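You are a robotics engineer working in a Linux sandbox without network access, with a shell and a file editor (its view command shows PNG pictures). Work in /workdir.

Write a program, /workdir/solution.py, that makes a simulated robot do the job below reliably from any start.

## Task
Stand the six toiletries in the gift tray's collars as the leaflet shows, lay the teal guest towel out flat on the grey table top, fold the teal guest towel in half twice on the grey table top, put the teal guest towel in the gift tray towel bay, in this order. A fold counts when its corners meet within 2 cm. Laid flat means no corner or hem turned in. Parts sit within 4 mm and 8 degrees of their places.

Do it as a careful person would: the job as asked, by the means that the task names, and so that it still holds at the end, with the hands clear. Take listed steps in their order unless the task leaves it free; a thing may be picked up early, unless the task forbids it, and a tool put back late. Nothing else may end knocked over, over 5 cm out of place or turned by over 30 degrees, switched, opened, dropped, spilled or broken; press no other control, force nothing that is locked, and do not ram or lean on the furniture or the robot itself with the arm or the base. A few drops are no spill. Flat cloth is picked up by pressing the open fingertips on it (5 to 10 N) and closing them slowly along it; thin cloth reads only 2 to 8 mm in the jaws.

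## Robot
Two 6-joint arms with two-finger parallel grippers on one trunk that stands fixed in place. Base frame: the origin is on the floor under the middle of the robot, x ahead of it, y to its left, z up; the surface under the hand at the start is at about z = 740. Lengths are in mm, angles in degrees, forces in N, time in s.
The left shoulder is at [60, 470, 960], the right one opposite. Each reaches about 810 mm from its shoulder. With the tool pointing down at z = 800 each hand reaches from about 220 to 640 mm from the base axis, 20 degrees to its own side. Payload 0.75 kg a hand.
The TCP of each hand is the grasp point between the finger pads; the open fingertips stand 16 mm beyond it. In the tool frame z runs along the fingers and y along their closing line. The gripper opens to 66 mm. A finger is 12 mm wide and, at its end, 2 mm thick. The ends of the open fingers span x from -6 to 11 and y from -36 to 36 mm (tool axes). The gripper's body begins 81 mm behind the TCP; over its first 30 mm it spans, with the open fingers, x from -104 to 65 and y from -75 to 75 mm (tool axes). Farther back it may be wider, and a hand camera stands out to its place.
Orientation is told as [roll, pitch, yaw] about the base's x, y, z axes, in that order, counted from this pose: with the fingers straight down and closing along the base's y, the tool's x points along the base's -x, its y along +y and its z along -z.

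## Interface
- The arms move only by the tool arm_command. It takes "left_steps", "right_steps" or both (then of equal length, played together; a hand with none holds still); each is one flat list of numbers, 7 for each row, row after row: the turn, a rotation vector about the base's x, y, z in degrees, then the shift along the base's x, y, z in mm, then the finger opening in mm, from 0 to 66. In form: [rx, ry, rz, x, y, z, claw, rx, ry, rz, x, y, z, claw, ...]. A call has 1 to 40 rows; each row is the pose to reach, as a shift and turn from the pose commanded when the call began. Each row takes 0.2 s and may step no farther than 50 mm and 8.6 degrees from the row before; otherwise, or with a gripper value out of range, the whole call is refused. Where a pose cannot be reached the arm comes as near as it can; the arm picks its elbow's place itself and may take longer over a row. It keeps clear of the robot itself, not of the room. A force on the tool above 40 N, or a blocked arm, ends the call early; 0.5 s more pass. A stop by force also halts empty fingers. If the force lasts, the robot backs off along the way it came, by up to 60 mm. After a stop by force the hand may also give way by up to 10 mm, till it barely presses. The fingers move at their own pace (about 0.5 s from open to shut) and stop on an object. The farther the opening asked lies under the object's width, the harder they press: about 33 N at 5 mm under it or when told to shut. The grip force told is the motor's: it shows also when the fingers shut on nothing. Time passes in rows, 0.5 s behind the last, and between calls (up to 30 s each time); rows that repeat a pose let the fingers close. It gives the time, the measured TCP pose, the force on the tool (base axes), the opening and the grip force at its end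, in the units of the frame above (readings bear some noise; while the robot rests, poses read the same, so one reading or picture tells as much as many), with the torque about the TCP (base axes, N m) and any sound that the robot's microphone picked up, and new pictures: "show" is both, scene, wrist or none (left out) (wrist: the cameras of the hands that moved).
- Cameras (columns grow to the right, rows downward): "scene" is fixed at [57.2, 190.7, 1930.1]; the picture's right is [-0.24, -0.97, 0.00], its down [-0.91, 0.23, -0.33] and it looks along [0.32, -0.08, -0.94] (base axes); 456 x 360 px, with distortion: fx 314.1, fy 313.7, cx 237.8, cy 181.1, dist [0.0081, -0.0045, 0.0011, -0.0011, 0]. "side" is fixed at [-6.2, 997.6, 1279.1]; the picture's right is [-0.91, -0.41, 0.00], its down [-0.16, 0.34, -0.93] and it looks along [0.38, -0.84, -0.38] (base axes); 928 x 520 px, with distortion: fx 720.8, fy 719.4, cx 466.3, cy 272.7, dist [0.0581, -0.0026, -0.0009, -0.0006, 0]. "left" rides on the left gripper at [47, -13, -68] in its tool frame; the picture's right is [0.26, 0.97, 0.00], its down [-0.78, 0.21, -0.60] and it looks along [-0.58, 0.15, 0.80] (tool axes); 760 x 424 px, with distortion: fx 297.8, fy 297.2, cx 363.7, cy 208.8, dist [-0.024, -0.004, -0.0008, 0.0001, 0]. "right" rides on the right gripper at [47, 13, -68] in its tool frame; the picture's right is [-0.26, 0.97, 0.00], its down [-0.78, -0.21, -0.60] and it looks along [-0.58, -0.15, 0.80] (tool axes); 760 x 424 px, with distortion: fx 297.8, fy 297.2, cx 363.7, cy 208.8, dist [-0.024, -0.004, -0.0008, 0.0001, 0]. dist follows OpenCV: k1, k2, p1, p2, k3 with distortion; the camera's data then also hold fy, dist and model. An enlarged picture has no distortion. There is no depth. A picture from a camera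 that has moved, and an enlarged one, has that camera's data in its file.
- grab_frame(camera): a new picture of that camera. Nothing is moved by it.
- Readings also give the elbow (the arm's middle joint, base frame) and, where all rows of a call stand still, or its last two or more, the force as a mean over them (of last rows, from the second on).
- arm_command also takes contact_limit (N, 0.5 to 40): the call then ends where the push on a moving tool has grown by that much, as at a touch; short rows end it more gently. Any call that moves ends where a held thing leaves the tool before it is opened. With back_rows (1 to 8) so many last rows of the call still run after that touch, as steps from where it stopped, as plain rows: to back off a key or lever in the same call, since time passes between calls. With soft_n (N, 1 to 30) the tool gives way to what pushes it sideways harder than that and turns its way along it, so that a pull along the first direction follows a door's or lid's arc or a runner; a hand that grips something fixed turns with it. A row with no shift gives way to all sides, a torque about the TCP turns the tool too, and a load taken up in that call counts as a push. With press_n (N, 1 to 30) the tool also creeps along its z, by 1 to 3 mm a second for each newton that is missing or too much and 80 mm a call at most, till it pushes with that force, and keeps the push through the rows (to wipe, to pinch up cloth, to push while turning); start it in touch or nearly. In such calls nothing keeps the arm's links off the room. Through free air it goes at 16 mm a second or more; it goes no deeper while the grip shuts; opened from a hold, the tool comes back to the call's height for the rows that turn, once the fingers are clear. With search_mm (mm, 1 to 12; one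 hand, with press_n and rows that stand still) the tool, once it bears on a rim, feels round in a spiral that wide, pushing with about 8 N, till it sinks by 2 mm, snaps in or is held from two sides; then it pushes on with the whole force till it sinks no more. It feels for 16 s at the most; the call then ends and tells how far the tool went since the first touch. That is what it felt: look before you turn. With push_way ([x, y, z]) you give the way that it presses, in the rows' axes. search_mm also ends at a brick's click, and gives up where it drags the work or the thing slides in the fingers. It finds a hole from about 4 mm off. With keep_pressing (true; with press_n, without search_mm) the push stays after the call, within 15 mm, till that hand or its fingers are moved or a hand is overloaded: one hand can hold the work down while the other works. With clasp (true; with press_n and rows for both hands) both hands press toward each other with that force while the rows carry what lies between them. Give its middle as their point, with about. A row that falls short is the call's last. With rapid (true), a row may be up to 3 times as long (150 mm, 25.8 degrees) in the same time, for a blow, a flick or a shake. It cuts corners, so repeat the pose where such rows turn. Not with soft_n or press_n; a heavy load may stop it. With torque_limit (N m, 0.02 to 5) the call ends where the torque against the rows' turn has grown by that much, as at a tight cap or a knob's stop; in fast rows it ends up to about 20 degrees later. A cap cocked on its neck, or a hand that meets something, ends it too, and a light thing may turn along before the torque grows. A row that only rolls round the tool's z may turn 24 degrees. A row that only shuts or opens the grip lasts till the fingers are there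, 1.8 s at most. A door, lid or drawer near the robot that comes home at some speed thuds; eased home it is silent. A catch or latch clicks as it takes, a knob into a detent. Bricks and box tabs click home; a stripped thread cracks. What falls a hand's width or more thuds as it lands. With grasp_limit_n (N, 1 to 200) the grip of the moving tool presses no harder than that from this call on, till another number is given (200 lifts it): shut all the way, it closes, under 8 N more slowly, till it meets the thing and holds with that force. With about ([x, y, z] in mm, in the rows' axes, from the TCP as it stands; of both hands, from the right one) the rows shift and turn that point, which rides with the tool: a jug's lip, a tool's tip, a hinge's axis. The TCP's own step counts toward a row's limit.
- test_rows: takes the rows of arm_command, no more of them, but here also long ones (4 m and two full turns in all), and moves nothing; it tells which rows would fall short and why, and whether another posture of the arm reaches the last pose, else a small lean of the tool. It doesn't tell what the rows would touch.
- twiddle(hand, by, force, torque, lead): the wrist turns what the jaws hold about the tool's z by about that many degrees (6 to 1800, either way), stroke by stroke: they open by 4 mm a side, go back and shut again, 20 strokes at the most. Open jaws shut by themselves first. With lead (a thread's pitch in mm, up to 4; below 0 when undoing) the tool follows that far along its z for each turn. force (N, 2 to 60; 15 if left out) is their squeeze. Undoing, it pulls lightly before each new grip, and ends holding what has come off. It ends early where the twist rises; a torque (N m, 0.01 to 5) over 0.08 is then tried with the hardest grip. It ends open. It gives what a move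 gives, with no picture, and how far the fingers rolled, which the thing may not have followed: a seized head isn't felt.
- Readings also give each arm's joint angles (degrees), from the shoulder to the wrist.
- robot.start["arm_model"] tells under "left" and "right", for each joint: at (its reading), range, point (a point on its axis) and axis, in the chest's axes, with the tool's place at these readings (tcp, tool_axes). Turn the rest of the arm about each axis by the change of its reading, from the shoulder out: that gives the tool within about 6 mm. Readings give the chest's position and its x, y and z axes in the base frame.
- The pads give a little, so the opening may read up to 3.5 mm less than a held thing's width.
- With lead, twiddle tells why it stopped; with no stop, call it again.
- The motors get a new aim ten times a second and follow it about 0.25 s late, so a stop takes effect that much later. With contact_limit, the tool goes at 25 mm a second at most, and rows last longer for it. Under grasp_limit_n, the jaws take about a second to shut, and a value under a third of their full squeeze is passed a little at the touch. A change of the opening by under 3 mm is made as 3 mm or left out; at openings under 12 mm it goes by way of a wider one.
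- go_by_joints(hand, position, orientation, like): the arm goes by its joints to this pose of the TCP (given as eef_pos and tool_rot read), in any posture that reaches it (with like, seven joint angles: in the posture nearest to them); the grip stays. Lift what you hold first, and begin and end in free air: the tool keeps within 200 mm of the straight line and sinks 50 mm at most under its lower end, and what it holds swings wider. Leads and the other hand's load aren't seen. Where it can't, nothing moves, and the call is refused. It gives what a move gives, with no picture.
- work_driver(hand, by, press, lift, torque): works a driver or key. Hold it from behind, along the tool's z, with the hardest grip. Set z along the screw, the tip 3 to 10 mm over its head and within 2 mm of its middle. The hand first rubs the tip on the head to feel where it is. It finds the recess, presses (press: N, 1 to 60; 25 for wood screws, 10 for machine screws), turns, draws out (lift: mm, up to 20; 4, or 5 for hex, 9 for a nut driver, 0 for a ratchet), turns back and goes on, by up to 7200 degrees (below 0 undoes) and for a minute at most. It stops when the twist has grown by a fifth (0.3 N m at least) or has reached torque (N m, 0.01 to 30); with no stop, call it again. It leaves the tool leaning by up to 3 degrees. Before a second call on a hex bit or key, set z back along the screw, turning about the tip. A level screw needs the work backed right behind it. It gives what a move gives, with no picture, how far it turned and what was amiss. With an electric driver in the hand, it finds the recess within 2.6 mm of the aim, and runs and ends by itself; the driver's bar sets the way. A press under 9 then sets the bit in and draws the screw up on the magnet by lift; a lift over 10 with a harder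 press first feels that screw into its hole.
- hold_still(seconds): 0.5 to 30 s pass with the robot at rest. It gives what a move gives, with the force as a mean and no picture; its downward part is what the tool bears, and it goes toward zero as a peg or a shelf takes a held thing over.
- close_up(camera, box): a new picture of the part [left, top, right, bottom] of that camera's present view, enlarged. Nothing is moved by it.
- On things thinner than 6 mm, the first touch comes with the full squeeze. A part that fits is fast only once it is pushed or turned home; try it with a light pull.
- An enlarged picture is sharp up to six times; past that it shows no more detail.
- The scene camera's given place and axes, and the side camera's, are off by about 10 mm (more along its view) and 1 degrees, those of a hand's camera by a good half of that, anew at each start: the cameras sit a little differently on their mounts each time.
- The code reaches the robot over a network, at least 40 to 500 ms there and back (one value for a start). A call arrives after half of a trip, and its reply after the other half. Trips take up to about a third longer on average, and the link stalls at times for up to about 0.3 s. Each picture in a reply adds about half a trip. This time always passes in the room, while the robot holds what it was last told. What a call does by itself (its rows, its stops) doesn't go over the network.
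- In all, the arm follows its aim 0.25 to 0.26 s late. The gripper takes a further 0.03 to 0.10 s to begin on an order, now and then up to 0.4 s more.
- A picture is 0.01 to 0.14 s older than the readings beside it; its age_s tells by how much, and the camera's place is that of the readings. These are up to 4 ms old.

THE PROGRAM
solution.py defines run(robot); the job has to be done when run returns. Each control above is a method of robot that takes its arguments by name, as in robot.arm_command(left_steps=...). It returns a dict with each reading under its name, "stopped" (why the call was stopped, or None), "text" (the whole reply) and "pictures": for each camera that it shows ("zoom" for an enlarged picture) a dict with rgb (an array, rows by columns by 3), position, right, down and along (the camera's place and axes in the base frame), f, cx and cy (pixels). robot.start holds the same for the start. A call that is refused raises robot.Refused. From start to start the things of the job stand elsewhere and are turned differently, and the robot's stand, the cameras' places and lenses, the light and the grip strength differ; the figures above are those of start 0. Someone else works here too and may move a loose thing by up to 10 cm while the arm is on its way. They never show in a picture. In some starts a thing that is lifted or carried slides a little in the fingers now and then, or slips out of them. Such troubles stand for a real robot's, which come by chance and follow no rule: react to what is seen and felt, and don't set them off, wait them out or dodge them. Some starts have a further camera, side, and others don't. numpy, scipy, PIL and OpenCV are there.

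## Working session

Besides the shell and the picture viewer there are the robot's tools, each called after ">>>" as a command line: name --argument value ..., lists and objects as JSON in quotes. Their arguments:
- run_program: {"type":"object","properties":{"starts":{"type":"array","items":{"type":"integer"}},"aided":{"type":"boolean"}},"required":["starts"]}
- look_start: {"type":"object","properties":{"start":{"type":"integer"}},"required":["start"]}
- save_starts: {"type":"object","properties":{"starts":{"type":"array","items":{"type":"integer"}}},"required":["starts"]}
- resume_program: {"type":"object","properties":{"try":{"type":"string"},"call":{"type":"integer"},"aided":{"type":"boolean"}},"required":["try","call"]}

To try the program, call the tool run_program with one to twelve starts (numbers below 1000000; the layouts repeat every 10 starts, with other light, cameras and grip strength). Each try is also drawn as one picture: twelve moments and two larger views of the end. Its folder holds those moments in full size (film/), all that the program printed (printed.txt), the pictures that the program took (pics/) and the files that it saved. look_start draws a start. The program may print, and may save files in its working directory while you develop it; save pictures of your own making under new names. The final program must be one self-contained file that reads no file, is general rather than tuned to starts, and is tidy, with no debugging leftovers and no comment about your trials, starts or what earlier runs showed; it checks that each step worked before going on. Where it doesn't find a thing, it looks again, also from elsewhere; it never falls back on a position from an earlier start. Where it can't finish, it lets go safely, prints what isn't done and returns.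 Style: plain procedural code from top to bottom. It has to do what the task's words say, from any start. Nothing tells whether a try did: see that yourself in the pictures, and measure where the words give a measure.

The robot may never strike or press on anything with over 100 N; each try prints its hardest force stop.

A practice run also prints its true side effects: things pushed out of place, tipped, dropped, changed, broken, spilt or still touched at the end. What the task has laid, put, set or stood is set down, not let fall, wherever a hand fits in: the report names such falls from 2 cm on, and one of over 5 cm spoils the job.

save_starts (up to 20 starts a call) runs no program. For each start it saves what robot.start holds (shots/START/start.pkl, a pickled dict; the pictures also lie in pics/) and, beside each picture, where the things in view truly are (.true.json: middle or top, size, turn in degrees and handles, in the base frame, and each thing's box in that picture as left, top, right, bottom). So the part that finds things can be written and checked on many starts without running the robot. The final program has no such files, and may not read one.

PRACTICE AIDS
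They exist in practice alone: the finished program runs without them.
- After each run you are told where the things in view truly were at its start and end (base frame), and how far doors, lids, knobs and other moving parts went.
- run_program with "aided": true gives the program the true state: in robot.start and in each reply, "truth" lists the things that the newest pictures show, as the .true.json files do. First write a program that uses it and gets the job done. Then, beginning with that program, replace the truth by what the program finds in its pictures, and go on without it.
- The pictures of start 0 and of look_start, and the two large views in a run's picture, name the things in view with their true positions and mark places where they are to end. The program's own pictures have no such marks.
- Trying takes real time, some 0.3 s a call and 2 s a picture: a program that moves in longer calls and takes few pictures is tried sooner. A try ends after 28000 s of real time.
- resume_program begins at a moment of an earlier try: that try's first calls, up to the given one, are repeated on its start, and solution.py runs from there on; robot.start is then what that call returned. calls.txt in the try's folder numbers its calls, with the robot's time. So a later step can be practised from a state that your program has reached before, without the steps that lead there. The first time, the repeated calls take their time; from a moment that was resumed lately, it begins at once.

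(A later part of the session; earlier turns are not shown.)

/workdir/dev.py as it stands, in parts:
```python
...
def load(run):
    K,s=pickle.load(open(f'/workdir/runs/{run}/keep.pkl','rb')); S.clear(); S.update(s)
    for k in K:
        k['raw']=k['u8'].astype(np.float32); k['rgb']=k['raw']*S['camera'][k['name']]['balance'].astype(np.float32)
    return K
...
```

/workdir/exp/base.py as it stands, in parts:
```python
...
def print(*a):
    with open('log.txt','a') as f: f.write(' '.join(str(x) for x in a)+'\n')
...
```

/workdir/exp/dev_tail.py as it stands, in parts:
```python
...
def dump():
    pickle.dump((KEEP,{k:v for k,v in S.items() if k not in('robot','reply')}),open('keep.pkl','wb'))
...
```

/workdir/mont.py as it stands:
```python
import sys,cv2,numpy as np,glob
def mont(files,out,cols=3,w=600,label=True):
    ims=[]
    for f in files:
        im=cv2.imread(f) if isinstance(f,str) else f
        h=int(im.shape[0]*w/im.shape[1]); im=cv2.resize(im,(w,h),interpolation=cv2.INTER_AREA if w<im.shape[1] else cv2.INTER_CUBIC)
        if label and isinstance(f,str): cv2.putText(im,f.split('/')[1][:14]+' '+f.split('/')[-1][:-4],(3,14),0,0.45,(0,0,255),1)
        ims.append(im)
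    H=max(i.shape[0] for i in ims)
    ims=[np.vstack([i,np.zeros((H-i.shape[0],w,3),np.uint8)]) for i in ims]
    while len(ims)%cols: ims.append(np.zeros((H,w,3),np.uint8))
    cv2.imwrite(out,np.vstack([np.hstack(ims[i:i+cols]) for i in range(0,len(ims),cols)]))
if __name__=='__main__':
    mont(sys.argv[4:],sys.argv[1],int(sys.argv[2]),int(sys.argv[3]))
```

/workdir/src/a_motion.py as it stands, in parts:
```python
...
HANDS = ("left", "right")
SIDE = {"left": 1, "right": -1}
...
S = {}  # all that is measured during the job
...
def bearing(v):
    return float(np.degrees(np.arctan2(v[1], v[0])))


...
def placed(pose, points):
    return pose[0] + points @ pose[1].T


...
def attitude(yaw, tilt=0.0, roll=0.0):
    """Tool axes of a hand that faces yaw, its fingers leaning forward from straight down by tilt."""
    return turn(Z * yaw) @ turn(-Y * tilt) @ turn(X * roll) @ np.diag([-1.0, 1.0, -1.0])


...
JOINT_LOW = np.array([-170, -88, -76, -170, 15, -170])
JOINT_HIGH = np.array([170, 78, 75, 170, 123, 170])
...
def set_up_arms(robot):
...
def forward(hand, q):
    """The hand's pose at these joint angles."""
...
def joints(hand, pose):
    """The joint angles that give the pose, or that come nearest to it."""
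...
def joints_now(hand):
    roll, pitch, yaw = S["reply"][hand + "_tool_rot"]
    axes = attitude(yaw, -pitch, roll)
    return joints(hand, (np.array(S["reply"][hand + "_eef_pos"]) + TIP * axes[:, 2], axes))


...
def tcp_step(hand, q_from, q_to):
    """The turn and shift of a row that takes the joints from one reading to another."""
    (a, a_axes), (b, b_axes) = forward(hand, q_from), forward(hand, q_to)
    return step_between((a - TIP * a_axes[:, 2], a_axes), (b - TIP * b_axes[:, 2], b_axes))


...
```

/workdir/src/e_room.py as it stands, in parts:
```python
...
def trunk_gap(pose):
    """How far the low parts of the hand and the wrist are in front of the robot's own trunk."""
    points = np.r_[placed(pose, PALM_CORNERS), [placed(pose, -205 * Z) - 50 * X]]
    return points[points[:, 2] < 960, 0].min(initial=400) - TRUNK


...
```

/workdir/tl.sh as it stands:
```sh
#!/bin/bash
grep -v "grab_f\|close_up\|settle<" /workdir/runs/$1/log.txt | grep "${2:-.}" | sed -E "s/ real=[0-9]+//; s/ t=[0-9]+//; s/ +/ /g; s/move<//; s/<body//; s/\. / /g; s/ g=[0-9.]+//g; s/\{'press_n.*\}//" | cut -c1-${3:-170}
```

View /workdir/v/a.png

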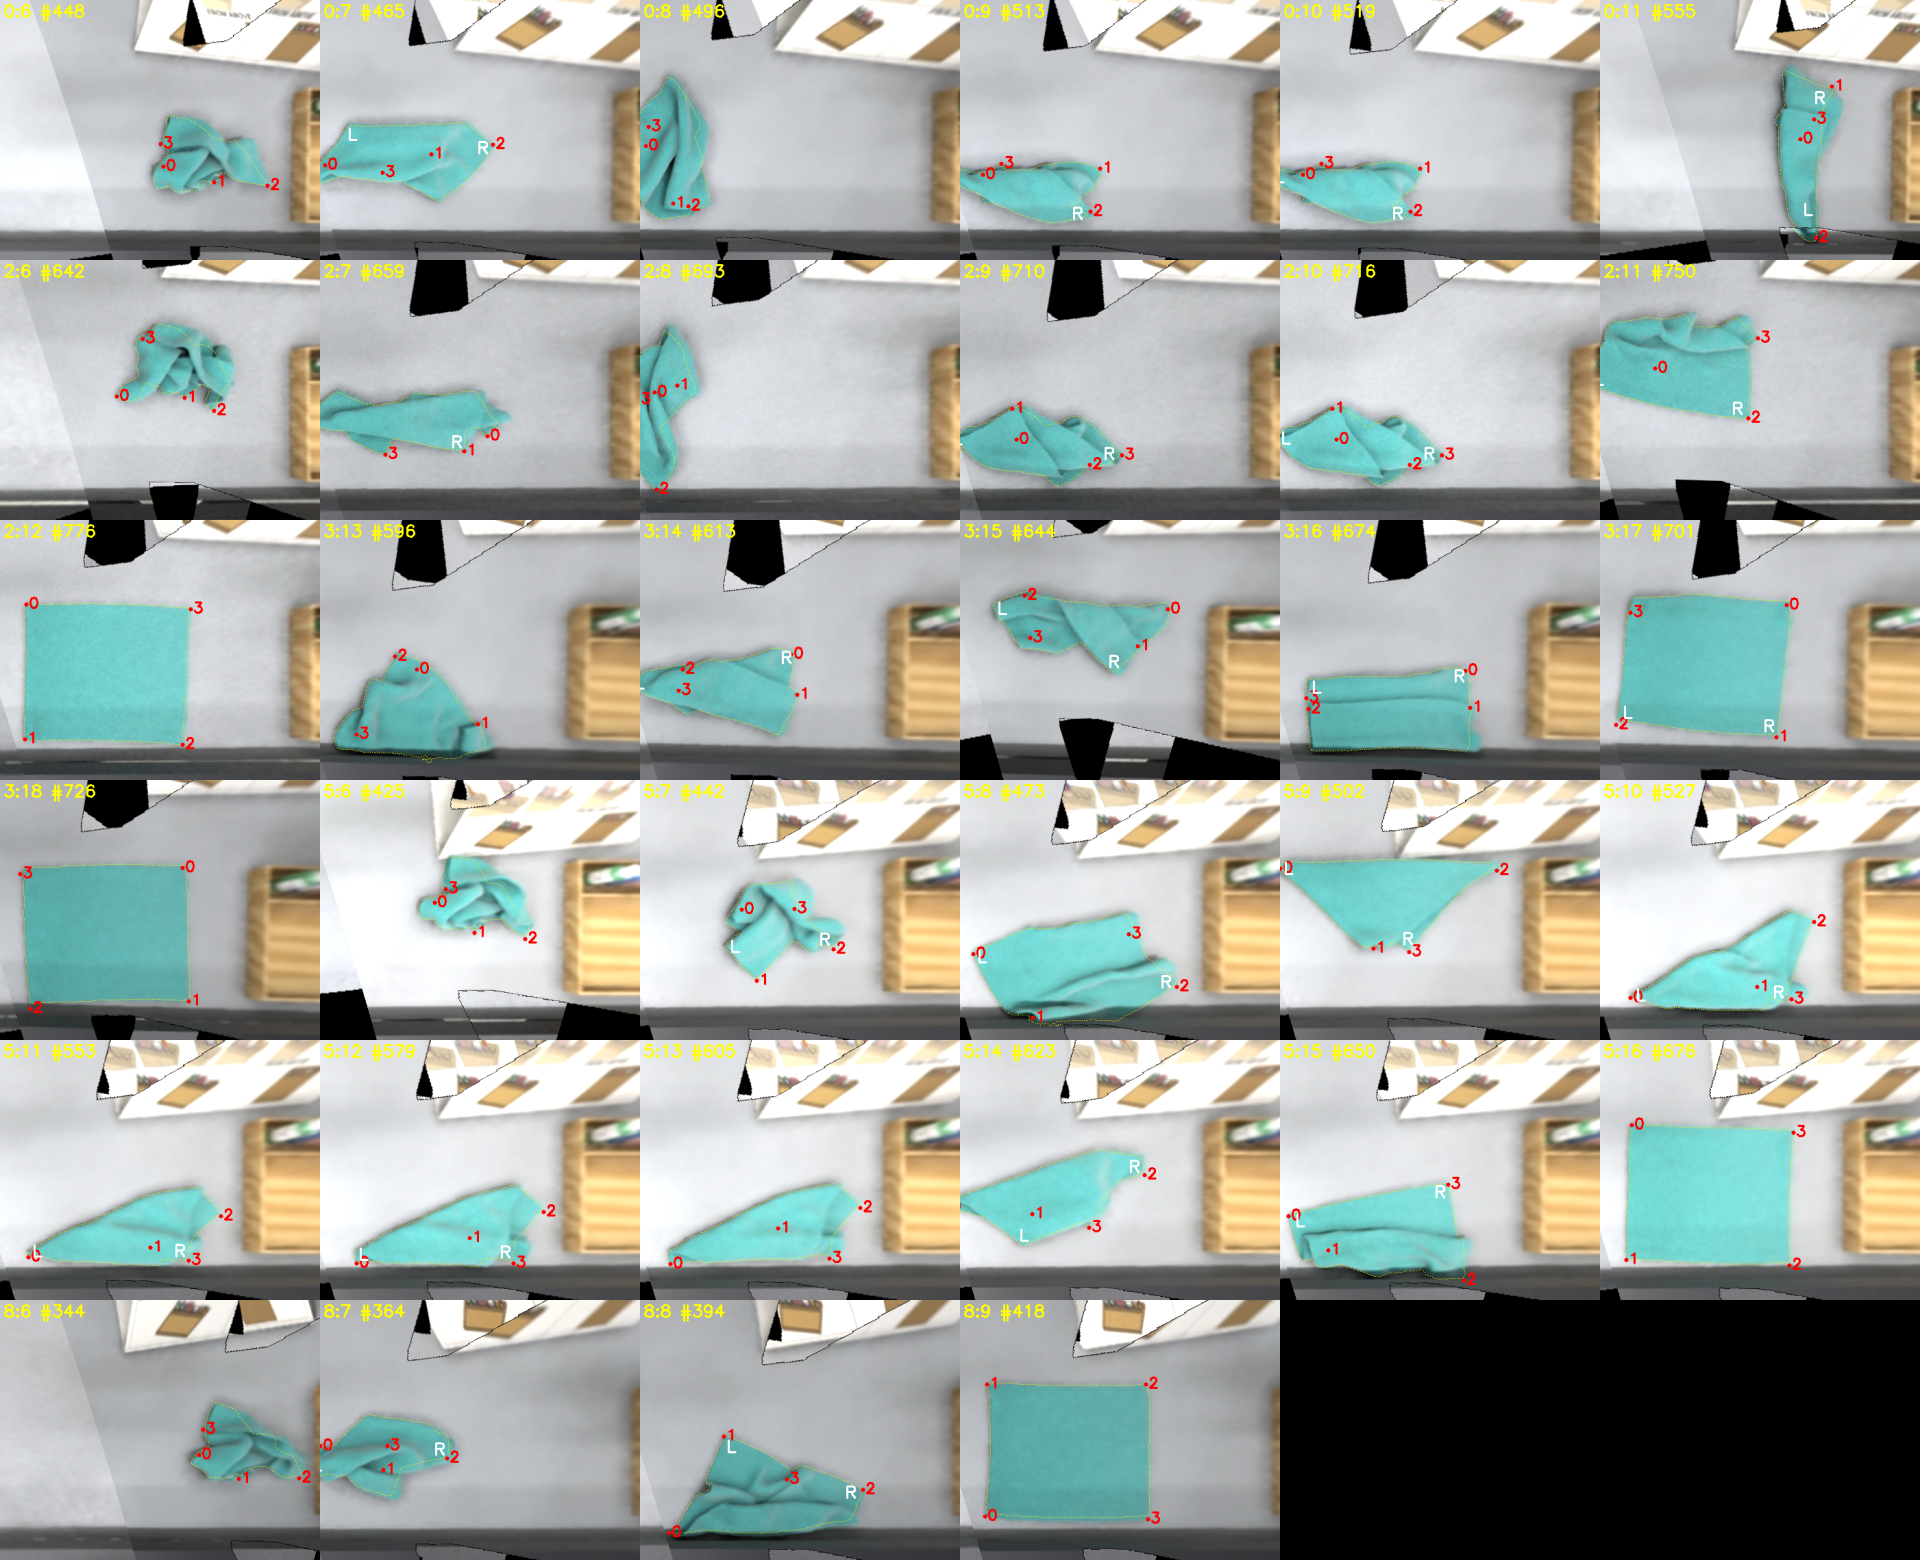

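```bash
cd /workdir; grep -l rapid exp/*.py; grep -l test_rows exp/*.py; for i in 0 1 2 3 4 5 6 7 8 9; do grep "would meet" runs/048_start$i/log.txt | sed -E "s/ real=[0-9]+//; s/ t=[0-9]+//; s/F=\[[^]]*\]//g; s/ o=[-0-9.]+ g=[-0-9.]+//g; s/ +/ /g; s/move<together<//; s/<lay_flat<towel_trial//" | awk '!s[$2 $6 $7]++' | cut -c1-330 | head -5; done
```

```text
#523 pinch<pinch_ l n=5 [303.1 363. 794.4] r n=5 [225.3 90.9 797.1] ["right hand out of reach, approached as far as the arm can: row 2 (row 2: the arm would meet the robot's body; short by 7.0 mm and 0.0 degrees)"] 
#681 pinch<pinch_ l n=4 [493.8 7.6 772. ] r n=4 [229.2 -19.9 786.8] ["right hand out of reach, approached as far as the arm can: row 3 (row 3: the arm would meet the robot's body; short by 13.0 mm and 0.0 degrees)"] 
#694 pinch<pinch_ l n=15 [216.7 21.1 815.3] r n=15 [490.9 -36.3 811.2] ["left hand out of reach, approached as far as the arm can: row 15 (row 15: the arm would meet the robot's body; short by 7.0 mm and 0.0 degrees)"] 
#697 pinch<pinch_ l n=4 [217.1 21.8 812.7] r n=4 [489.4 -27.2 799.2] ["left hand out of reach, approached as far as the arm can: row 1 (row 1: the arm would meet the robot's body; short by 13.0 mm and 1.0 degrees)"] 
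#698 move<settle<pinch<pinch_ l n=6 [218.5 7.3 772.7] r n=6 [492.8 -13.7 767.2] ["left hand out of reach, approached as far as the arm can: row 5 (row 5: the arm would meet the robot's body; short by 5.0 mm and 0.0 degrees)"] 
#464 pinch<pinch_ l n=21 [218.1 252.2 815. ] r n=21 [186. -0.6 832.9] ["right hand out of reach, approached as far as the arm can: row 21 (row 21: the arm would meet the robot's body; short by 21.0 mm and 0.0 degrees)"] 
#710 pinch<pinch_ l n=4 [411.2 145.5 759.2] r n=4 [226.5 27.1 769.5] ["right hand out of reach, approached as far as the arm can: row 4 (row 4: the arm would meet the robot's body; short by 9.0 mm and 1.0 degrees)"] 
#1006 pinch<pinch_ l n=24 [205.8 19. 815.5] r n=24 [481.1 -99.4 805.1] ["left hand out of reach, approached as far as the arm can: row 24 (row 24: the arm would meet the robot's body; short by 5.0 mm and 0.0 degrees)"] 
#1099 pinch<pinch_ l n=4 [504.5 21.7 783.7] r n=4 [226.2 -10.4 797.4] ["right hand out of reach, approached as far as the arm can: row 2 (row 2: the arm would meet the robot's body; short by 9.0 mm and 0.0 degrees)"] 
#1145 pinch<pinch_ l n=3 [233. 284.9 749.2] r n=3 [251.5 -15.9 746.7] ["left hand out of reach, approached as far as the arm can: row 3 (row 3: the arm would meet the robot's body; short by 4.0 mm and 0.0 degrees)"] 
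#1220 pinch<pinch_ l n=4 [237.9 114.1 777. ] r n=4 [339.3 -46.6 763.9] ["left hand out of reach, approached as far as the arm can: row 4 (row 4: the arm would meet the robot's body; short by 16.0 mm and 0.0 degrees)"] 
#1222 pinch<pinch_ l n=3 [236.6 106.4 753.1] r n=3 [338.1 -42.9 751.3] ["left hand out of reach, approached as far as the arm can: row 3 (row 3: the arm would meet the robot's body; short by 6.0 mm and 0.0 degrees)"] 
#360 pinch<pinch_ l n=25 [203. 339. 832.6] r n=25 [242. 73.1 812.4] ["left hand out of reach, approached as far as the arm can: row 25 (row 25: the arm would meet the robot's body; short by 19.0 mm and 0.0 degrees)"] 
#363 pinch<pinch_ l n=5 [203.2 340. 830.9] r n=5 [244. 77.3 801.7] ["left hand out of reach, approached as far as the arm can: row 1 (row 1: the arm would meet the robot's body; short by 15.0 mm and 1.0 degrees)"] 
#364 move<settle<pinch<pinch_ l n=8 [203.1 340. 830.7] r n=8 [243.5 81.6 796.9] ["left hand out of reach, approached as far as the arm can: row 1 (row 1: the arm would meet the robot's body; short by 9.0 mm and 0.0 degrees)"] 
#365 move<settle<pinch<pinch_ l n=8 [203.1 339.9 830.6] r n=8 [244.2 83.7 792.3] ["left hand out of reach, approached as far as the arm can: row 1 (row 1: the arm would meet the robot's body; short by 11.0 mm and 1.0 degrees)"] 
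#366 pinch<pinch_ l n=15 [203.1 339.9 830.6] r n=15 [244.5 85.4 789.3] ["left hand out of reach, approached as far as the arm can: row 1 (row 1: the arm would meet the robot's body; short by 9.0 mm and 1.0 degrees)"] 
#482 press<pinch<pinch_<lay_flat l n=5 [235.7 226.9 741.6] {'press_n': 7, 'push_way': [0, 0, -1]} ["left hand out of reach, approached as far as the arm can: row 3 (row 3: the arm would meet the robot's body; short by 0.0 mm and 0.0 degrees)"] 
#484 press<pinch<pinch_<lay_flat l n=10 [236.1 228.2 741.3] {'press_n': 7, 'push_way': [0, 0, -1]} ["left hand out of reach, approached as far as the arm can: row 4 (row 4: the arm would meet the robot's body; short by 0.0 mm and 0.0 degrees)"] 
#535 pinch<pinch_ l n=4 [232.2 18. 794.4] r n=4 [468.6 -15.5 785.2] ["left hand out of reach, approached as far as the arm can: row 2 (row 2: the arm would meet the robot's body; short by 10.0 mm and 0.0 degrees)"] 
#536 move<settle<pinch<pinch_ l n=4 [227.9 4.1 769.1] r n=4 [479.7 -1.7 761.6] ["left hand out of reach, approached as far as the arm can: row 4 (row 4: the arm would meet the robot's body; short by 8.0 mm and 0.0 degrees)"] 
#538 pinch<pinch_ l n=3 [229.6 -1.3 758.4] r n=3 [479.3 -2. 750.9] ["left hand out of reach, approached as far as the arm can: row 2 (row 2: the arm would meet the robot's body; short by 7.0 mm and 0.0 degrees)"] 
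#528 pinch<pinch_ l n=15 [222.2 303. 823. ] r n=15 [210.3 -39.2 815.2] ["left hand out of reach, approached as far as the arm can: row 15 (row 15: the arm would meet the robot's body; short by 4.0 mm and 0.0 degrees)"] 
#531 pinch<pinch_ l n=5 [224.1 295.6 805.8] r n=5 [219.8 -30.7 794.2] ["left hand out of reach, approached as far as the arm can: row 2 (row 2: the arm would meet the robot's body; short by 8.0 mm and 0.0 degrees)"] 
#557 pinch<pinch_ l n=4 [232.7 297. 789.4] r n=4 [233.4 -30.4 775. ] ["left hand out of reach, approached as far as the arm can: row 3 (row 3: the arm would meet the robot's body; short by 15.0 mm and 0.0 degrees)"] 
#580 pinch<pinch_ l n=16 [220.8 294.9 825.7] r n=16 [208.6 -50.6 814.5] ["left hand out of reach, approached as far as the arm can: row 16 (row 16: the arm would meet the robot's body; short by 7.0 mm and 0.0 degrees)"] 
#583 pinch<pinch_ l n=5 [224.1 287. 806.9] r n=5 [219.9 -45.3 794.1] ["left hand out of reach, approached as far as the arm can: row 2 (row 2: the arm would meet the robot's body; short by 8.0 mm and 0.0 degrees)"] 
#568 sweep<spread_out l n=30 [328.8 52.2 909.5] r n=30 [492.7 16. 915.6] ['left hand out of reach, approached as far as the arm can: row 9 (row 9: the arm would meet the other arm; short by 14.0 mm and 7.0 degrees)'] 
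#573 sweep<spread_out l n=31 [336. 63.5 922.9] r n=31 [507.6 8.7 936.9] ['left hand out of reach, approached as far as the arm can: row 2 (row 2: the arm would meet the other arm; short by 3.0 mm and 1.0 degrees)'] 
#574 sweep<spread_out l n=24 [336. 63.3 922.5] r n=24 [512.7 11.6 939.9] ['left hand out of reach, approached as far as the arm can: row 1 (row 1: the arm would meet the other arm; short by 27.0 mm and 6.0 degrees)'] 
#576 release<release_ l n=5 [337. 60.6 986.7] r n=5 [ 517.7 7.4 1002.9] ['right hand out of reach, approached as far as the arm can: row 5 (row 5: the arm would meet the other arm; short by 21.0 mm and 1.0 degrees)'] 
#580 pinch<pinch_ l n=19 [324. 80.3 992.4] r n=19 [ 482.9 -19.8 1007.4] ['left hand out of reach, approached as far as the arm can: row 2 (row 2: the arm would meet the other arm; short by 8.0 mm and 3.0 degrees)', 'right hand out of reach, approached as far as the arm can: row 2 (row 2: the arm would meet the other arm; short b
#433 fold_over<fold_once l n=7 [268.7 278.3 768.2] r n=7 [269.2 -28.2 765.8] ["left hand out of reach, approached as far as the arm can: row 7 (row 7: the arm would meet the robot's body; short by 3.0 mm and 0.0 degrees)"] 
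#435 release<release_ l n=4 [266.4 287.5 767.2] r n=4 [268.8 -40.2 761.3] ["left hand out of reach, approached as far as the arm can: row 1 (row 1: the arm would meet the robot's body; short by 7.0 mm and 1.0 degrees)"] 
#496 pinch<pinch_ l n=3 [231.4 275.1 753.5] r n=3 [233.6 -37.3 748.1] ["left hand out of reach, approached as far as the arm can: row 3 (row 3: the arm would meet the robot's body; short by 8.0 mm and 0.0 degrees)"] 
#581 pinch<pinch_ l n=21 [213.1 3.1 831.7] r n=21 [483.5 -84.3 806.5] ["left hand out of reach, approached as far as the arm can: row 21 (row 21: the arm would meet the robot's body; short by 16.0 mm and 0.0 degrees)"] 
#584 pinch<pinch_ l n=5 [212.1 4. 828.9] r n=5 [491.6 -86.1 797.9] ["left hand out of reach, approached as far as the arm can: row 1 (row 1: the arm would meet the robot's body; short by 14.0 mm and 1.0 degrees)"] 
#523 pinch<pinch_ l n=5 [225.5 181.6 801.6] r n=5 [490.2 25.6 789.4] ["left hand out of reach, approached as far as the arm can: row 2 (row 2: the arm would meet the robot's body; short by 9.0 mm and 0.0 degrees)"] 
#525 pinch<pinch_ l n=3 [226.2 161.5 761.7] r n=3 [517.4 50.8 754.7] ["left hand out of reach, approached as far as the arm can: row 1 (row 1: the arm would meet the robot's body; short by 12.0 mm and 1.0 degrees)"] 
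#619 pinch<pinch_ l n=27 [439.5 46.5 804.7] r n=27 [221.5 85.5 822. ] ["right hand out of reach, approached as far as the arm can: row 27 (row 27: the arm would meet the robot's body; short by 17.0 mm and 0.0 degrees)"] 
#622 pinch<pinch_ l n=5 [442.8 51.3 792.9] r n=5 [220.3 83.8 818.3] ["right hand out of reach, approached as far as the arm can: row 1 (row 1: the arm would meet the robot's body; short by 15.0 mm and 1.0 degrees)"] 
#625 pinch<pinch_ l n=4 [461.3 66.8 760.8] r n=4 [227.9 123.9 761. ] ["right hand out of reach, approached as far as the arm can: row 1 (row 1: the arm would meet the robot's body; short by 9.0 mm and 1.0 degrees)"] 
```

```bash
cd /workdir; cat mk.py; cat > exp/p1.py <<'E'
def run(robot):
    set_up_arms(robot); rng=np.random.default_rng(1); out=[]
    for hand in HANDS:
        n=0
        while n<(330 if hand=='left' else 60):
            y=SIDE[hand]*rng.uniform(-120,480); z=rng.choice([748,748,800,860,950,1050,1150])
            ax=attitude(rng.uniform(-180,180),rng.uniform(-30,40),rng.uniform(-25,25))
            poses=[(np.array([x,y,z]),ax) for x in np.arange(340,100,-6.)]
            qs=[joints(hand,p) for p in poses]
            ok=[min((q-JOINT_LOW).min(),(JOINT_HIGH-q).min())>2 for q in qs]
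            if not all(ok[:18]): continue
            k=ok.index(False) if False in ok else 40
            q0=joints_now(hand); mid=[q0+(qs[0]-q0)*t for t in (.2,.4,.6,.8)]
            rows=[]
            for q in (mid+qs[:k])[:40]: rows+=[float(v) for v in (*tcp_step(hand,q0,q),66)]
            try: r=robot.test_rows(**{hand+'_steps':rows})
            except robot.Refused as e: out.append((hand,None,str(e))); n+=1; continue
            out.append((hand,(mid+qs[:k])[:40],r['text'])); n+=1
    pickle.dump((out,S['arm']),open('probe.pkl','wb')); print(out[0][2],out[1][2],out[2][2],sep='\n')
E
python3 mk.py exp/p1.py
```

```text
import sys,glob
src=''.join(open(f).read() for f in sorted(glob.glob('/workdir/src/[a-z]_*.py')))
if len(sys.argv)>1: src+=open('/workdir/exp/dev_tail.py').read()+''.join(open(f).read() for f in sys.argv[1:] if f!='-')
compile(src,'solution.py','exec'); open('/workdir/solution.py','w').write(src); print(len(src.splitlines()),'lines')
2143 lines
```

>>> run_program --starts '[0]' --aided true

```text
start 0: the program ran to its end; ended at 22 s after 390 calls; force stops 0; side effects: none; picture: runs/049_start0/film.png
truly, at the start (base frame, mm): small shower gel bottle middle [404.0, 226.0, 783.0], turned 6.0 degrees; small bath foam bottle middle [337.0, 403.0, 783.0], turned -108.0 degrees; rose soap carton middle [345.0, 283.0, 775.0], turned -160.0 degrees; body butter jar middle [664.0, 196.0, 760.0], turned 5.0 degrees; lip balm stick middle [549.0, 191.0, 773.0], turned -90.0 degrees; bath oil vial middle [565.0, 140.0, 772.0], turned -149.0 degrees; teal guest towel middle [350.0, -66.0, 762.0], its own corners [[333.0, 12.0, 743.0], [299.0, -99.0, 747.0], [292.0, -217.0, 749.0], [383.0, 17.0, 746.0]], 25% lying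 open; grey table top top [528.0, -100.0, 740.0], turned 90.0 degrees; gift tray towel bay top [328.0, -410.0, 746.0], turned 90.0 degrees; gift tray middle [363.0, -410.0, 755.0], turned -90.0 degrees; gift set leaflet middle [665.0, -140.0, 873.0], turned -96.0 degrees; folded orange t-shirt middle [369.0, 1030.0, 791.0], turned -90.0 degrees; folded orange t-shirt middle [370.0, 1025.0, 771.0], turned -89.0 degrees; folded orange t-shirt middle [368.0, 1032.0, 750.0], turned -91.0 degrees
truly, at the end (base frame, mm): small shower gel bottle middle [404.0, 226.0, 783.0], turned 6.0 degrees; small bath foam bottle middle [337.0, 403.0, 783.0], turned -108.0 degrees; rose soap carton middle [345.0, 283.0, 775.0], turned -160.0 degrees; body butter jar middle [664.0, 196.0, 760.0], turned 5.0 degrees; lip balm stick middle [549.0, 191.0, 773.0], turned -90.0 degrees; bath oil vial middle [565.0, 140.0, 772.0], turned -149.0 degrees; teal guest towel middle [350.0, -66.0, 762.0], its own corners [[333.0, 12.0, 743.0], [299.0, -99.0, 747.0], [292.0, -217.0, 749.0], [383.0, 17.0, 746.0]], 25% lying open; grey table top top [528.0, -100.0, 740.0], turned 90.0 degrees; gift tray towel bay top [328.0, -410.0, 746.0], turned 90.0 degrees; gift tray middle [363.0, -410.0, 755.0], turned -90.0 degrees; gift set leaflet middle [665.0, -140.0, 873.0], turned -96.0 degrees; folded orange t-shirt middle [369.0, 1030.0, 791.0], turned -90.0 degrees; folded orange t-shirt middle [370.0, 1025.0, 771.0], turned -89.0 degrees; folded orange t-shirt middle [368.0, 1032.0, 750.0], turned -91.0 degrees
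every row is in reach
every row is in reach
left hand would fall short: row 27, 28, 29, 30, 31, 32, 33, 34, 35, 36, 37, 38, 39, 40 (row 27: the arm would meet the robot's body; short by 3.0 mm and 0.0 degrees; no clear posture reaches the last pose from here)
```

```bash
cd /workdir; cat > t35.py <<'E'
exec(open('dev.py').read()); import re
out,S['arm']=pickle.load(open('runs/049_start0/probe.pkl','rb'))
rows=[]
for hand,qs,text in out:
    if qs is None: print(text); continue
    m=re.search(r'\(row (\d+): (.*?); short by ([0-9.]+)',text)
    if m and 'body' in m.group(2):
        i=int(m.group(1))-1
        if i<5: continue
        p=forward(hand,qs[i]); rows.append((hand,qs[i],p[0]+X*float(m.group(3)),p[1],1))
    elif not m: p=forward(hand,qs[-1]); rows.append((hand,qs[-1],p[0],p[1],0))
    else: print(m.group(2))
pickle.dump(rows,open('v/rows.pkl','wb'))
for h,q,p,ax,hit in sorted(rows,key=lambda r:(round(r[2][2]),r[2][1]*SIDE[r[0]])):
    if hit: print(h[0],p.round(),'gap',round(trunk_gap((p,ax))),'yaw',round(bearing(-ax[:,0])),'lean',(ax[:2,2]*57).round(),'wrist',placed((p,ax),-205*Z).round())
print(sum(r[4] for r in rows),len(rows))
E
python3 t35.py | awk 'NR%2==0' | head -100
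```

```text
joint 6 at its end (1 is at the shoulder)
joint 6 at its end (1 is at the shoulder)
joint 6 at its end (1 is at the shoulder)
joint 6 at its end (1 is at the shoulder)
joint 6 at its end (1 is at the shoulder)
joint 6 at its end (1 is at the shoulder)
joint 6 at its end (1 is at the shoulder)
joint 6 at its end (1 is at the shoulder)
joint 6 at its end (1 is at the shoulder)
joint 6 at its end (1 is at the shoulder)
joint 6 at its end (1 is at the shoulder)
joint 6 at its end (1 is at the shoulder)
joint 6 at its end (1 is at the shoulder)
joint 6 at its end (1 is at the shoulder)
joint 6 at its end (1 is at the shoulder)
joint 6 at its end (1 is at the shoulder)
joint 6 at its end (1 is at the shoulder)
joint 6 at its end (1 is at the shoulder)
joint 6 at its end (1 is at the shoulder)
joint 6 at its end (1 is at the shoulder)
l [238. -88. 748.] gap -87 yaw -157 lean [  7. -20.] wrist [213. -15. 938.]
l [215. -65. 748.] gap -58 yaw -154 lean [-10. -12.] wrist [251. -23. 945.]
l [215. -20. 748.] gap -8 yaw -123 lean [-20. -13.] wrist [286.  28. 934.]
r [320.  -9. 748.] gap -58 yaw 139 lean [ 24. -11.] wrist [235.  29. 931.]
l [287.  23. 748.] gap -59 yaw -28 lean [33.  5.] wrist [168.   4. 914.]
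r [290. -32. 748.] gap -51 yaw -7 lean [36.  2.] wrist [160. -38. 906.]
l [211.  52. 748.] gap -26 yaw -141 lean [-20. -23.] wrist [281. 134. 922.]
l [232.  58. 748.] gap 14 yaw -58 lean [-8. -6.] wrist [262.  79. 950.]
l [227.  71. 748.] gap 12 yaw -47 lean [-10.   3.] wrist [264.  61. 949.]
l [220.  80. 748.] gap 1 yaw -13 lean [ 1. -9.] wrist [215. 114. 950.]
l [193.  91. 748.] gap -25 yaw -146 lean [-27.  10.] wrist [290.  56. 925.]
l [244.  94. 748.] gap 36 yaw 83 lean [-5. 31.] wrist [263. -16. 920.]
r [236. -99. 748.] gap 25 yaw -81 lean [ -4. -22.] wrist [252. -19. 936.]
l [254. 126. 748.] gap 2 yaw -44 lean [9. 4.] wrist [222. 114. 950.]
l [215. 133. 748.] gap -42 yaw -142 lean [-15.  -4.] wrist [268. 147. 946.]
l [189. 138. 748.] gap -62 yaw -175 lean [-13.  12.] wrist [235.  93. 943.]
r [ 289. -144.  748.] gap -32 yaw 104 lean [ 20. -13.] wrist [217. -95. 934.]
l [208. 149. 748.] gap -13 yaw -133 lean [-23. -18.] wrist [292. 213. 924.]
l [205. 162. 748.] gap 10 yaw 21 lean [-13.  13.] wrist [252. 115. 942.]
l [230. 164. 748.] gap 12 yaw 51 lean [-9. 18.] wrist [261.  98. 940.]
l [214. 183. 748.] gap 23 yaw 5 lean [-8. 18.] wrist [243. 119. 940.]
r [ 187. -190.  748.] gap -40 yaw 162 lean [-24.  -7.] wrist [ 272. -163.  933.]
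l [221. 205. 748.] gap 21 yaw -103 lean [-16. -20.] wrist [279. 277. 931.]
l [204. 207. 748.] gap -58 yaw 154 lean [-14. -18.] wrist [254. 273. 936.]
l [205. 214. 748.] gap 5 yaw 0 lean [-0.  4.] wrist [206. 201. 953.]
l [229. 227. 748.] gap -68 yaw -150 lean [-0. -3.] wrist [231. 240. 953.]
l [256. 238. 748.] gap -3 yaw -49 lean [  6. -32.] wrist [234. 355. 915.]
r [ 226. -241.  748.] gap 21 yaw 64 lean [-14.  14.] wrist [ 275. -292.  940.]
l [194. 244. 748.] gap 18 yaw 135 lean [-37.   3.] wrist [326. 233. 905.]
l [201. 251. 748.] gap 11 yaw 12 lean [-14. -13.] wrist [252. 298. 941.]
l [229. 258. 748.] gap -43 yaw -132 lean [-7.  7.] wrist [254. 232. 950.]
l [278. 270. 748.] gap -35 yaw -47 lean [20.  7.] wrist [205. 245. 938.]
l [209. 275. 748.] gap 35 yaw -99 lean [-25. -23.] wrist [298. 357. 914.]
l [237. 279. 748.] gap -32 yaw -122 lean [-3.  1.] wrist [248. 276. 953.]
l [265. 311. 748.] gap -27 yaw -115 lean [ 8. 25.] wrist [236. 220. 930.]
l [219. 319. 748.] gap -71 yaw -159 lean [-3. -8.] wrist [230. 347. 951.]
l [239. 330. 748.] gap -50 yaw -133 lean [0. 5.] wrist [238. 311. 952.]
l [249. 338. 748.] gap 24 yaw 71 lean [ -1. -21.] wrist [252. 414. 938.]
l [199. 357. 748.] gap 20 yaw -32 lean [-23.  -9.] wrist [283. 389. 932.]
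l [246. 364. 748.] gap -35 yaw 119 lean [  3. -18.] wrist [236. 428. 942.]
l [244. 376. 748.] gap -25 yaw 29 lean [ 9. 30.] wrist [211. 267. 919.]
l [216. 386. 748.] gap 30 yaw 79 lean [-18.  17.] wrist [281. 325. 933.]
r [ 271. -401.  748.] gap -3 yaw 62 lean [ 11. -27.] wrist [ 233. -305.  925.]
l [176. 411. 748.] gap -29 yaw -172 lean [-27.  18.] wrist [274. 347. 916.]
l [264. 412. 748.] gap -32 yaw 115 lean [  9. -24.] wrist [232. 500. 930.]
l [235. 428. 748.] gap 20 yaw -71 lean [-6. 16.] wrist [258. 369. 943.]
l [217. 451. 748.] gap -18 yaw -124 lean [-17.   5.] wrist [280. 432. 942.]
l [234. 452. 748.] gap 16 yaw 62 lean [-7. 33.] wrist [258. 335. 914.]
r [ 193. -462.  748.] gap -22 yaw -154 lean [-28.   9.] wrist [ 292. -494.  925.]
l [219. 474. 748.] gap -7 yaw 116 lean [-16.  -4.] wrist [277. 488. 944.]
l [222. 478. 748.] gap 34 yaw -88 lean [-13.  23.] wrist [269. 395. 930.]
l [214. -96. 800.] gap -34 yaw -23 lean [ 11. -14.] wrist [176. -45. 995.]
l [223. -41. 800.] gap -42 yaw -24 lean [ 19. -14.] wrist [153.   9. 986.]
l [209.  39. 800.] gap -98 yaw -173 lean [ 11. -13.] wrist [169.  84. 996.]
l [259.  53. 800.] gap -38 yaw -90 lean [22. 22.] wrist [179. -27. 971.]
r [204. -63. 800.] gap 14 yaw 38 lean [-21.  -1.] wrist [278. -59. 991.]
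l [223.  78. 800.] gap -3 yaw -61 lean [ -3. -28.] wrist [233. 177. 979.]
l [226.  96. 800.] gap -72 yaw -5 lean [ 31. -20.] wrist [114. 169. 955.]
r [ 209. -109.  800.] gap -36 yaw 127 lean [-15.  -8.] wrist [262. -81. 996.]
l [250. 111. 800.] gap -33 yaw -95 lean [15. 24.] wrist [195.  23. 977.]
l [207. 141. 800.] gap -10 yaw -127 lean [-20.  -2.] wrist [278. 149. 992.]
r [ 221. -165.  800.] gap -4 yaw -103 lean [-6. 13.] wrist [ 243. -212.  998.]
l [221. 199. 800.] gap -10 yaw 38 lean [ -1. -18.] wrist [224. 265. 994.]
l [218. 202. 800.] gap -9 yaw -44 lean [-4. 10.] wrist [ 233.  167. 1001.]
l [188. 223. 800.] gap -77 yaw -177 lean [-7. 18.] wrist [213. 159. 993.]
l [216. 252. 800.] gap -1 yaw -57 lean [ -9. -11.] wrist [248. 291. 999.]
l [190. 305. 800.] gap 1 yaw 5 lean [-11.  -6.] wrist [ 230.  328. 1000.]
l [212. 312. 800.] gap -58 yaw -132 lean [-8.  2.] wrist [ 240.  305. 1003.]
l [260. 343. 800.] gap -16 yaw -62 lean [23.  4.] wrist [177. 330. 987.]
l [188. 352. 800.] gap 13 yaw 7 lean [-19.   9.] wrist [257. 318. 990.]
l [212. 365. 800.] gap -14 yaw -27 lean [-0.  4.] wrist [ 214.  350. 1004.]
l [240. 374. 800.] gap -23 yaw 59 lean [15. 11.] wrist [185. 334. 994.]
r [ 215. -391.  800.] gap -9 yaw -43 lean [-5. -7.] wrist [ 234. -365. 1003.]
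l [231. 420. 800.] gap 5 yaw -67 lean [ -2. -17.] wrist [237. 481. 996.]
l [279. 453. 800.] gap -49 yaw -105 lean [21. 11.] wrist [203. 414. 986.]
l [206. 464. 800.] gap 8 yaw -119 lean [-25.   0.] wrist [297. 463. 984.]
l [173. 356. 860.] gap -92 yaw -161 lean [ 5. -5.] wrist [ 155.  372. 1064.]
r [ 221. -408.  860.] gap -88 yaw -133 lean [12. 21.] wrist [ 176. -483. 1045.]
l [199. 426. 860.] gap 2 yaw 42 lean [ -7. -16.] wrist [ 224.  484. 1055.]
l [233. 435. 860.] gap -37 yaw -30 lean [ 19. -26.] wrist [ 163.  528. 1029.]
```

```bash
cd /workdir; cat > t36.py <<'E'
exec(open('dev.py').read())
rows=pickle.load(open('v/rows.pkl','rb'))
H=[(p,ax) for h,q,p,ax,hit in rows if hit]; F=[(p,ax) for h,q,p,ax,hit in rows if not hit]
P=np.array([p for p,_ in H]); A=np.array([a for _,a in H]); PF=np.array([p for p,_ in F]); AF=np.array([a for _,a in F])
print(len(H),len(F), [ (z,sum(P[:,2].round()==z),sum(PF[:,2].round()==z)) for z in (748,800,860,950,1050,1150)])
def gap(v,P,A):
    xt,zt=v[:2]; g=[]
    for s in v[2:].reshape(-1,4):
      for sg in (1,-1):
        c=P+A@(s[:3]*[1,sg,1]); d=np.c_[c[:,0]-xt,c[:,2]-zt]
        g.append(np.linalg.norm(np.maximum(d,0),axis=1)+np.minimum(d.max(1),0)-s[3])
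    return np.min(g,0)
rng=np.random.default_rng(0)
for n in (1,2,3):
    best=None
    for t in range(25):
        v0=np.r_[130,rng.uniform(880,1000),np.concatenate([[rng.uniform(-40,40),rng.uniform(0,40),rng.uniform(-220,-80),rng.uniform(30,80)] for _ in range(n)])]
        r=least_squares(lambda v:np.r_[gap(v,P,A),np.minimum(gap(v,PF,AF),0)],v0,loss='soft_l1',f_scale=3)
        if best is None or r.cost<best.cost: best=r
    e=gap(best.x,P,A); print(n,best.x.round(),e.std().round(1),np.percentile(e,[0,2,10,90,98,100]).round(1),np.sort(gap(best.x,PF,AF))[:5])
E
python3 t36.py
```

```text
172 177 [(748, np.int64(101), np.int64(0)), (800, np.int64(51), np.int64(1)), (860, np.int64(11), np.int64(45)), (950, np.int64(9), np.int64(55)), (1050, np.int64(0), np.int64(43)), (1150, np.int64(0), np.int64(33))]
1 [114. 820.   1.  23. -82. 110.] 22.0 [-34.5 -18.4  -9.7  22.   87.6  98.4] [-10.81 -10.18  -9.75  -9.12  -7.23]
2 [ 276.  957.    2.   25.  -32.  -74.   -2.   40. -117.  -65.] 20.6 [-11.8  -9.5  -5.2   9.   90.3  94.3] [-5.24 -5.06 -4.73 -4.48 -4.26]
3 [ 312.  992.  -23.   27. -188.  -89.   -1.   41. -114. -103.    2.   25.  -31. -110.] 20.5 [-12.2  -9.8  -5.5   9.   90.6  94.5] [-4.91 -4.75 -4.41 -4.17 -3.97]
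```

```bash
cd /workdir; cat >> t36.py <<'E'
print('----')
def gap2(P,A,pts):
    c=P[:,None]+np.einsum('nij,kj->nki',A,pts); d=np.stack([c[...,0]-310,c[...,2]-990],-1)
    return (np.linalg.norm(np.maximum(d,0),axis=2)+np.minimum(d.max(2),0)).min(1)+103
pts=np.array([[x,s*y,z] for x,y,z in ((0,22,-25),(0,42,-115),(-35,35,-195)) for s in (1,-1)],float)
e=gap2(P,A,pts); print(np.percentile(e,[0,2,10,50,90,94,98,100]).round(1),np.sort(gap2(PF,AF,pts))[:8])
for p,a,g in zip(P,A,e):
    if g>9: print(p.round(),round(g),round(bearing(-a[:,0])),(a[:2,2]*57).round(),placed((p,a),-205*Z).round())
E
python3 t36.py | sed -n '/----/,$p'
```

```text
----
[-20.1 -14.3  -7.9  -0.3   8.1  15.3  81.   83.6] [-14.46 -13.94 -13.72 -13.53 -13.48 -13.46 -13.12 -12.88]
[158. 445. 950.] 78 -108 [  2. -37.] [ 152.  579. 1105.]
[188. 459. 950.] 81 52 [26. 22.] [  93.  380. 1114.]
[287. 460. 748.] 9 121 [ 18. -18.] [223. 526. 931.]
[141. 438. 950.] 82 -131 [ -9. -24.] [ 175.  524. 1133.]
[150. 440. 950.] 80 -122 [ -2. -29.] [ 157.  544. 1127.]
[235. 384. 800.] 18 -16 [  5. -22.] [216. 463. 988.]
[163. 439. 950.] 82 -108 [15. 24.] [ 109.  353. 1128.]
[285.  29. 748.] 15 12 [ 31. -15.] [175.  82. 912.]
[142. 468. 950.] 84 -59 [-1. 18.] [ 147.  402. 1144.]
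[251. 459. 800.] 11 -13 [13. 14.] [204. 407. 993.]
[150. 457. 950.] 77 -152 [ 7. 28.] [ 124.  356. 1127.]
[214. 183. 748.] 9 5 [-8. 18.] [243. 119. 940.]
[133. 470. 950.] 81 41 [-13.   8.] [ 180.  440. 1147.]
[320.  -9. 748.] 15 139 [ 24. -11.] [235.  29. 931.]
[ 154. -438.  950.] 78 6 [18. 21.] [  91. -515. 1129.]
```

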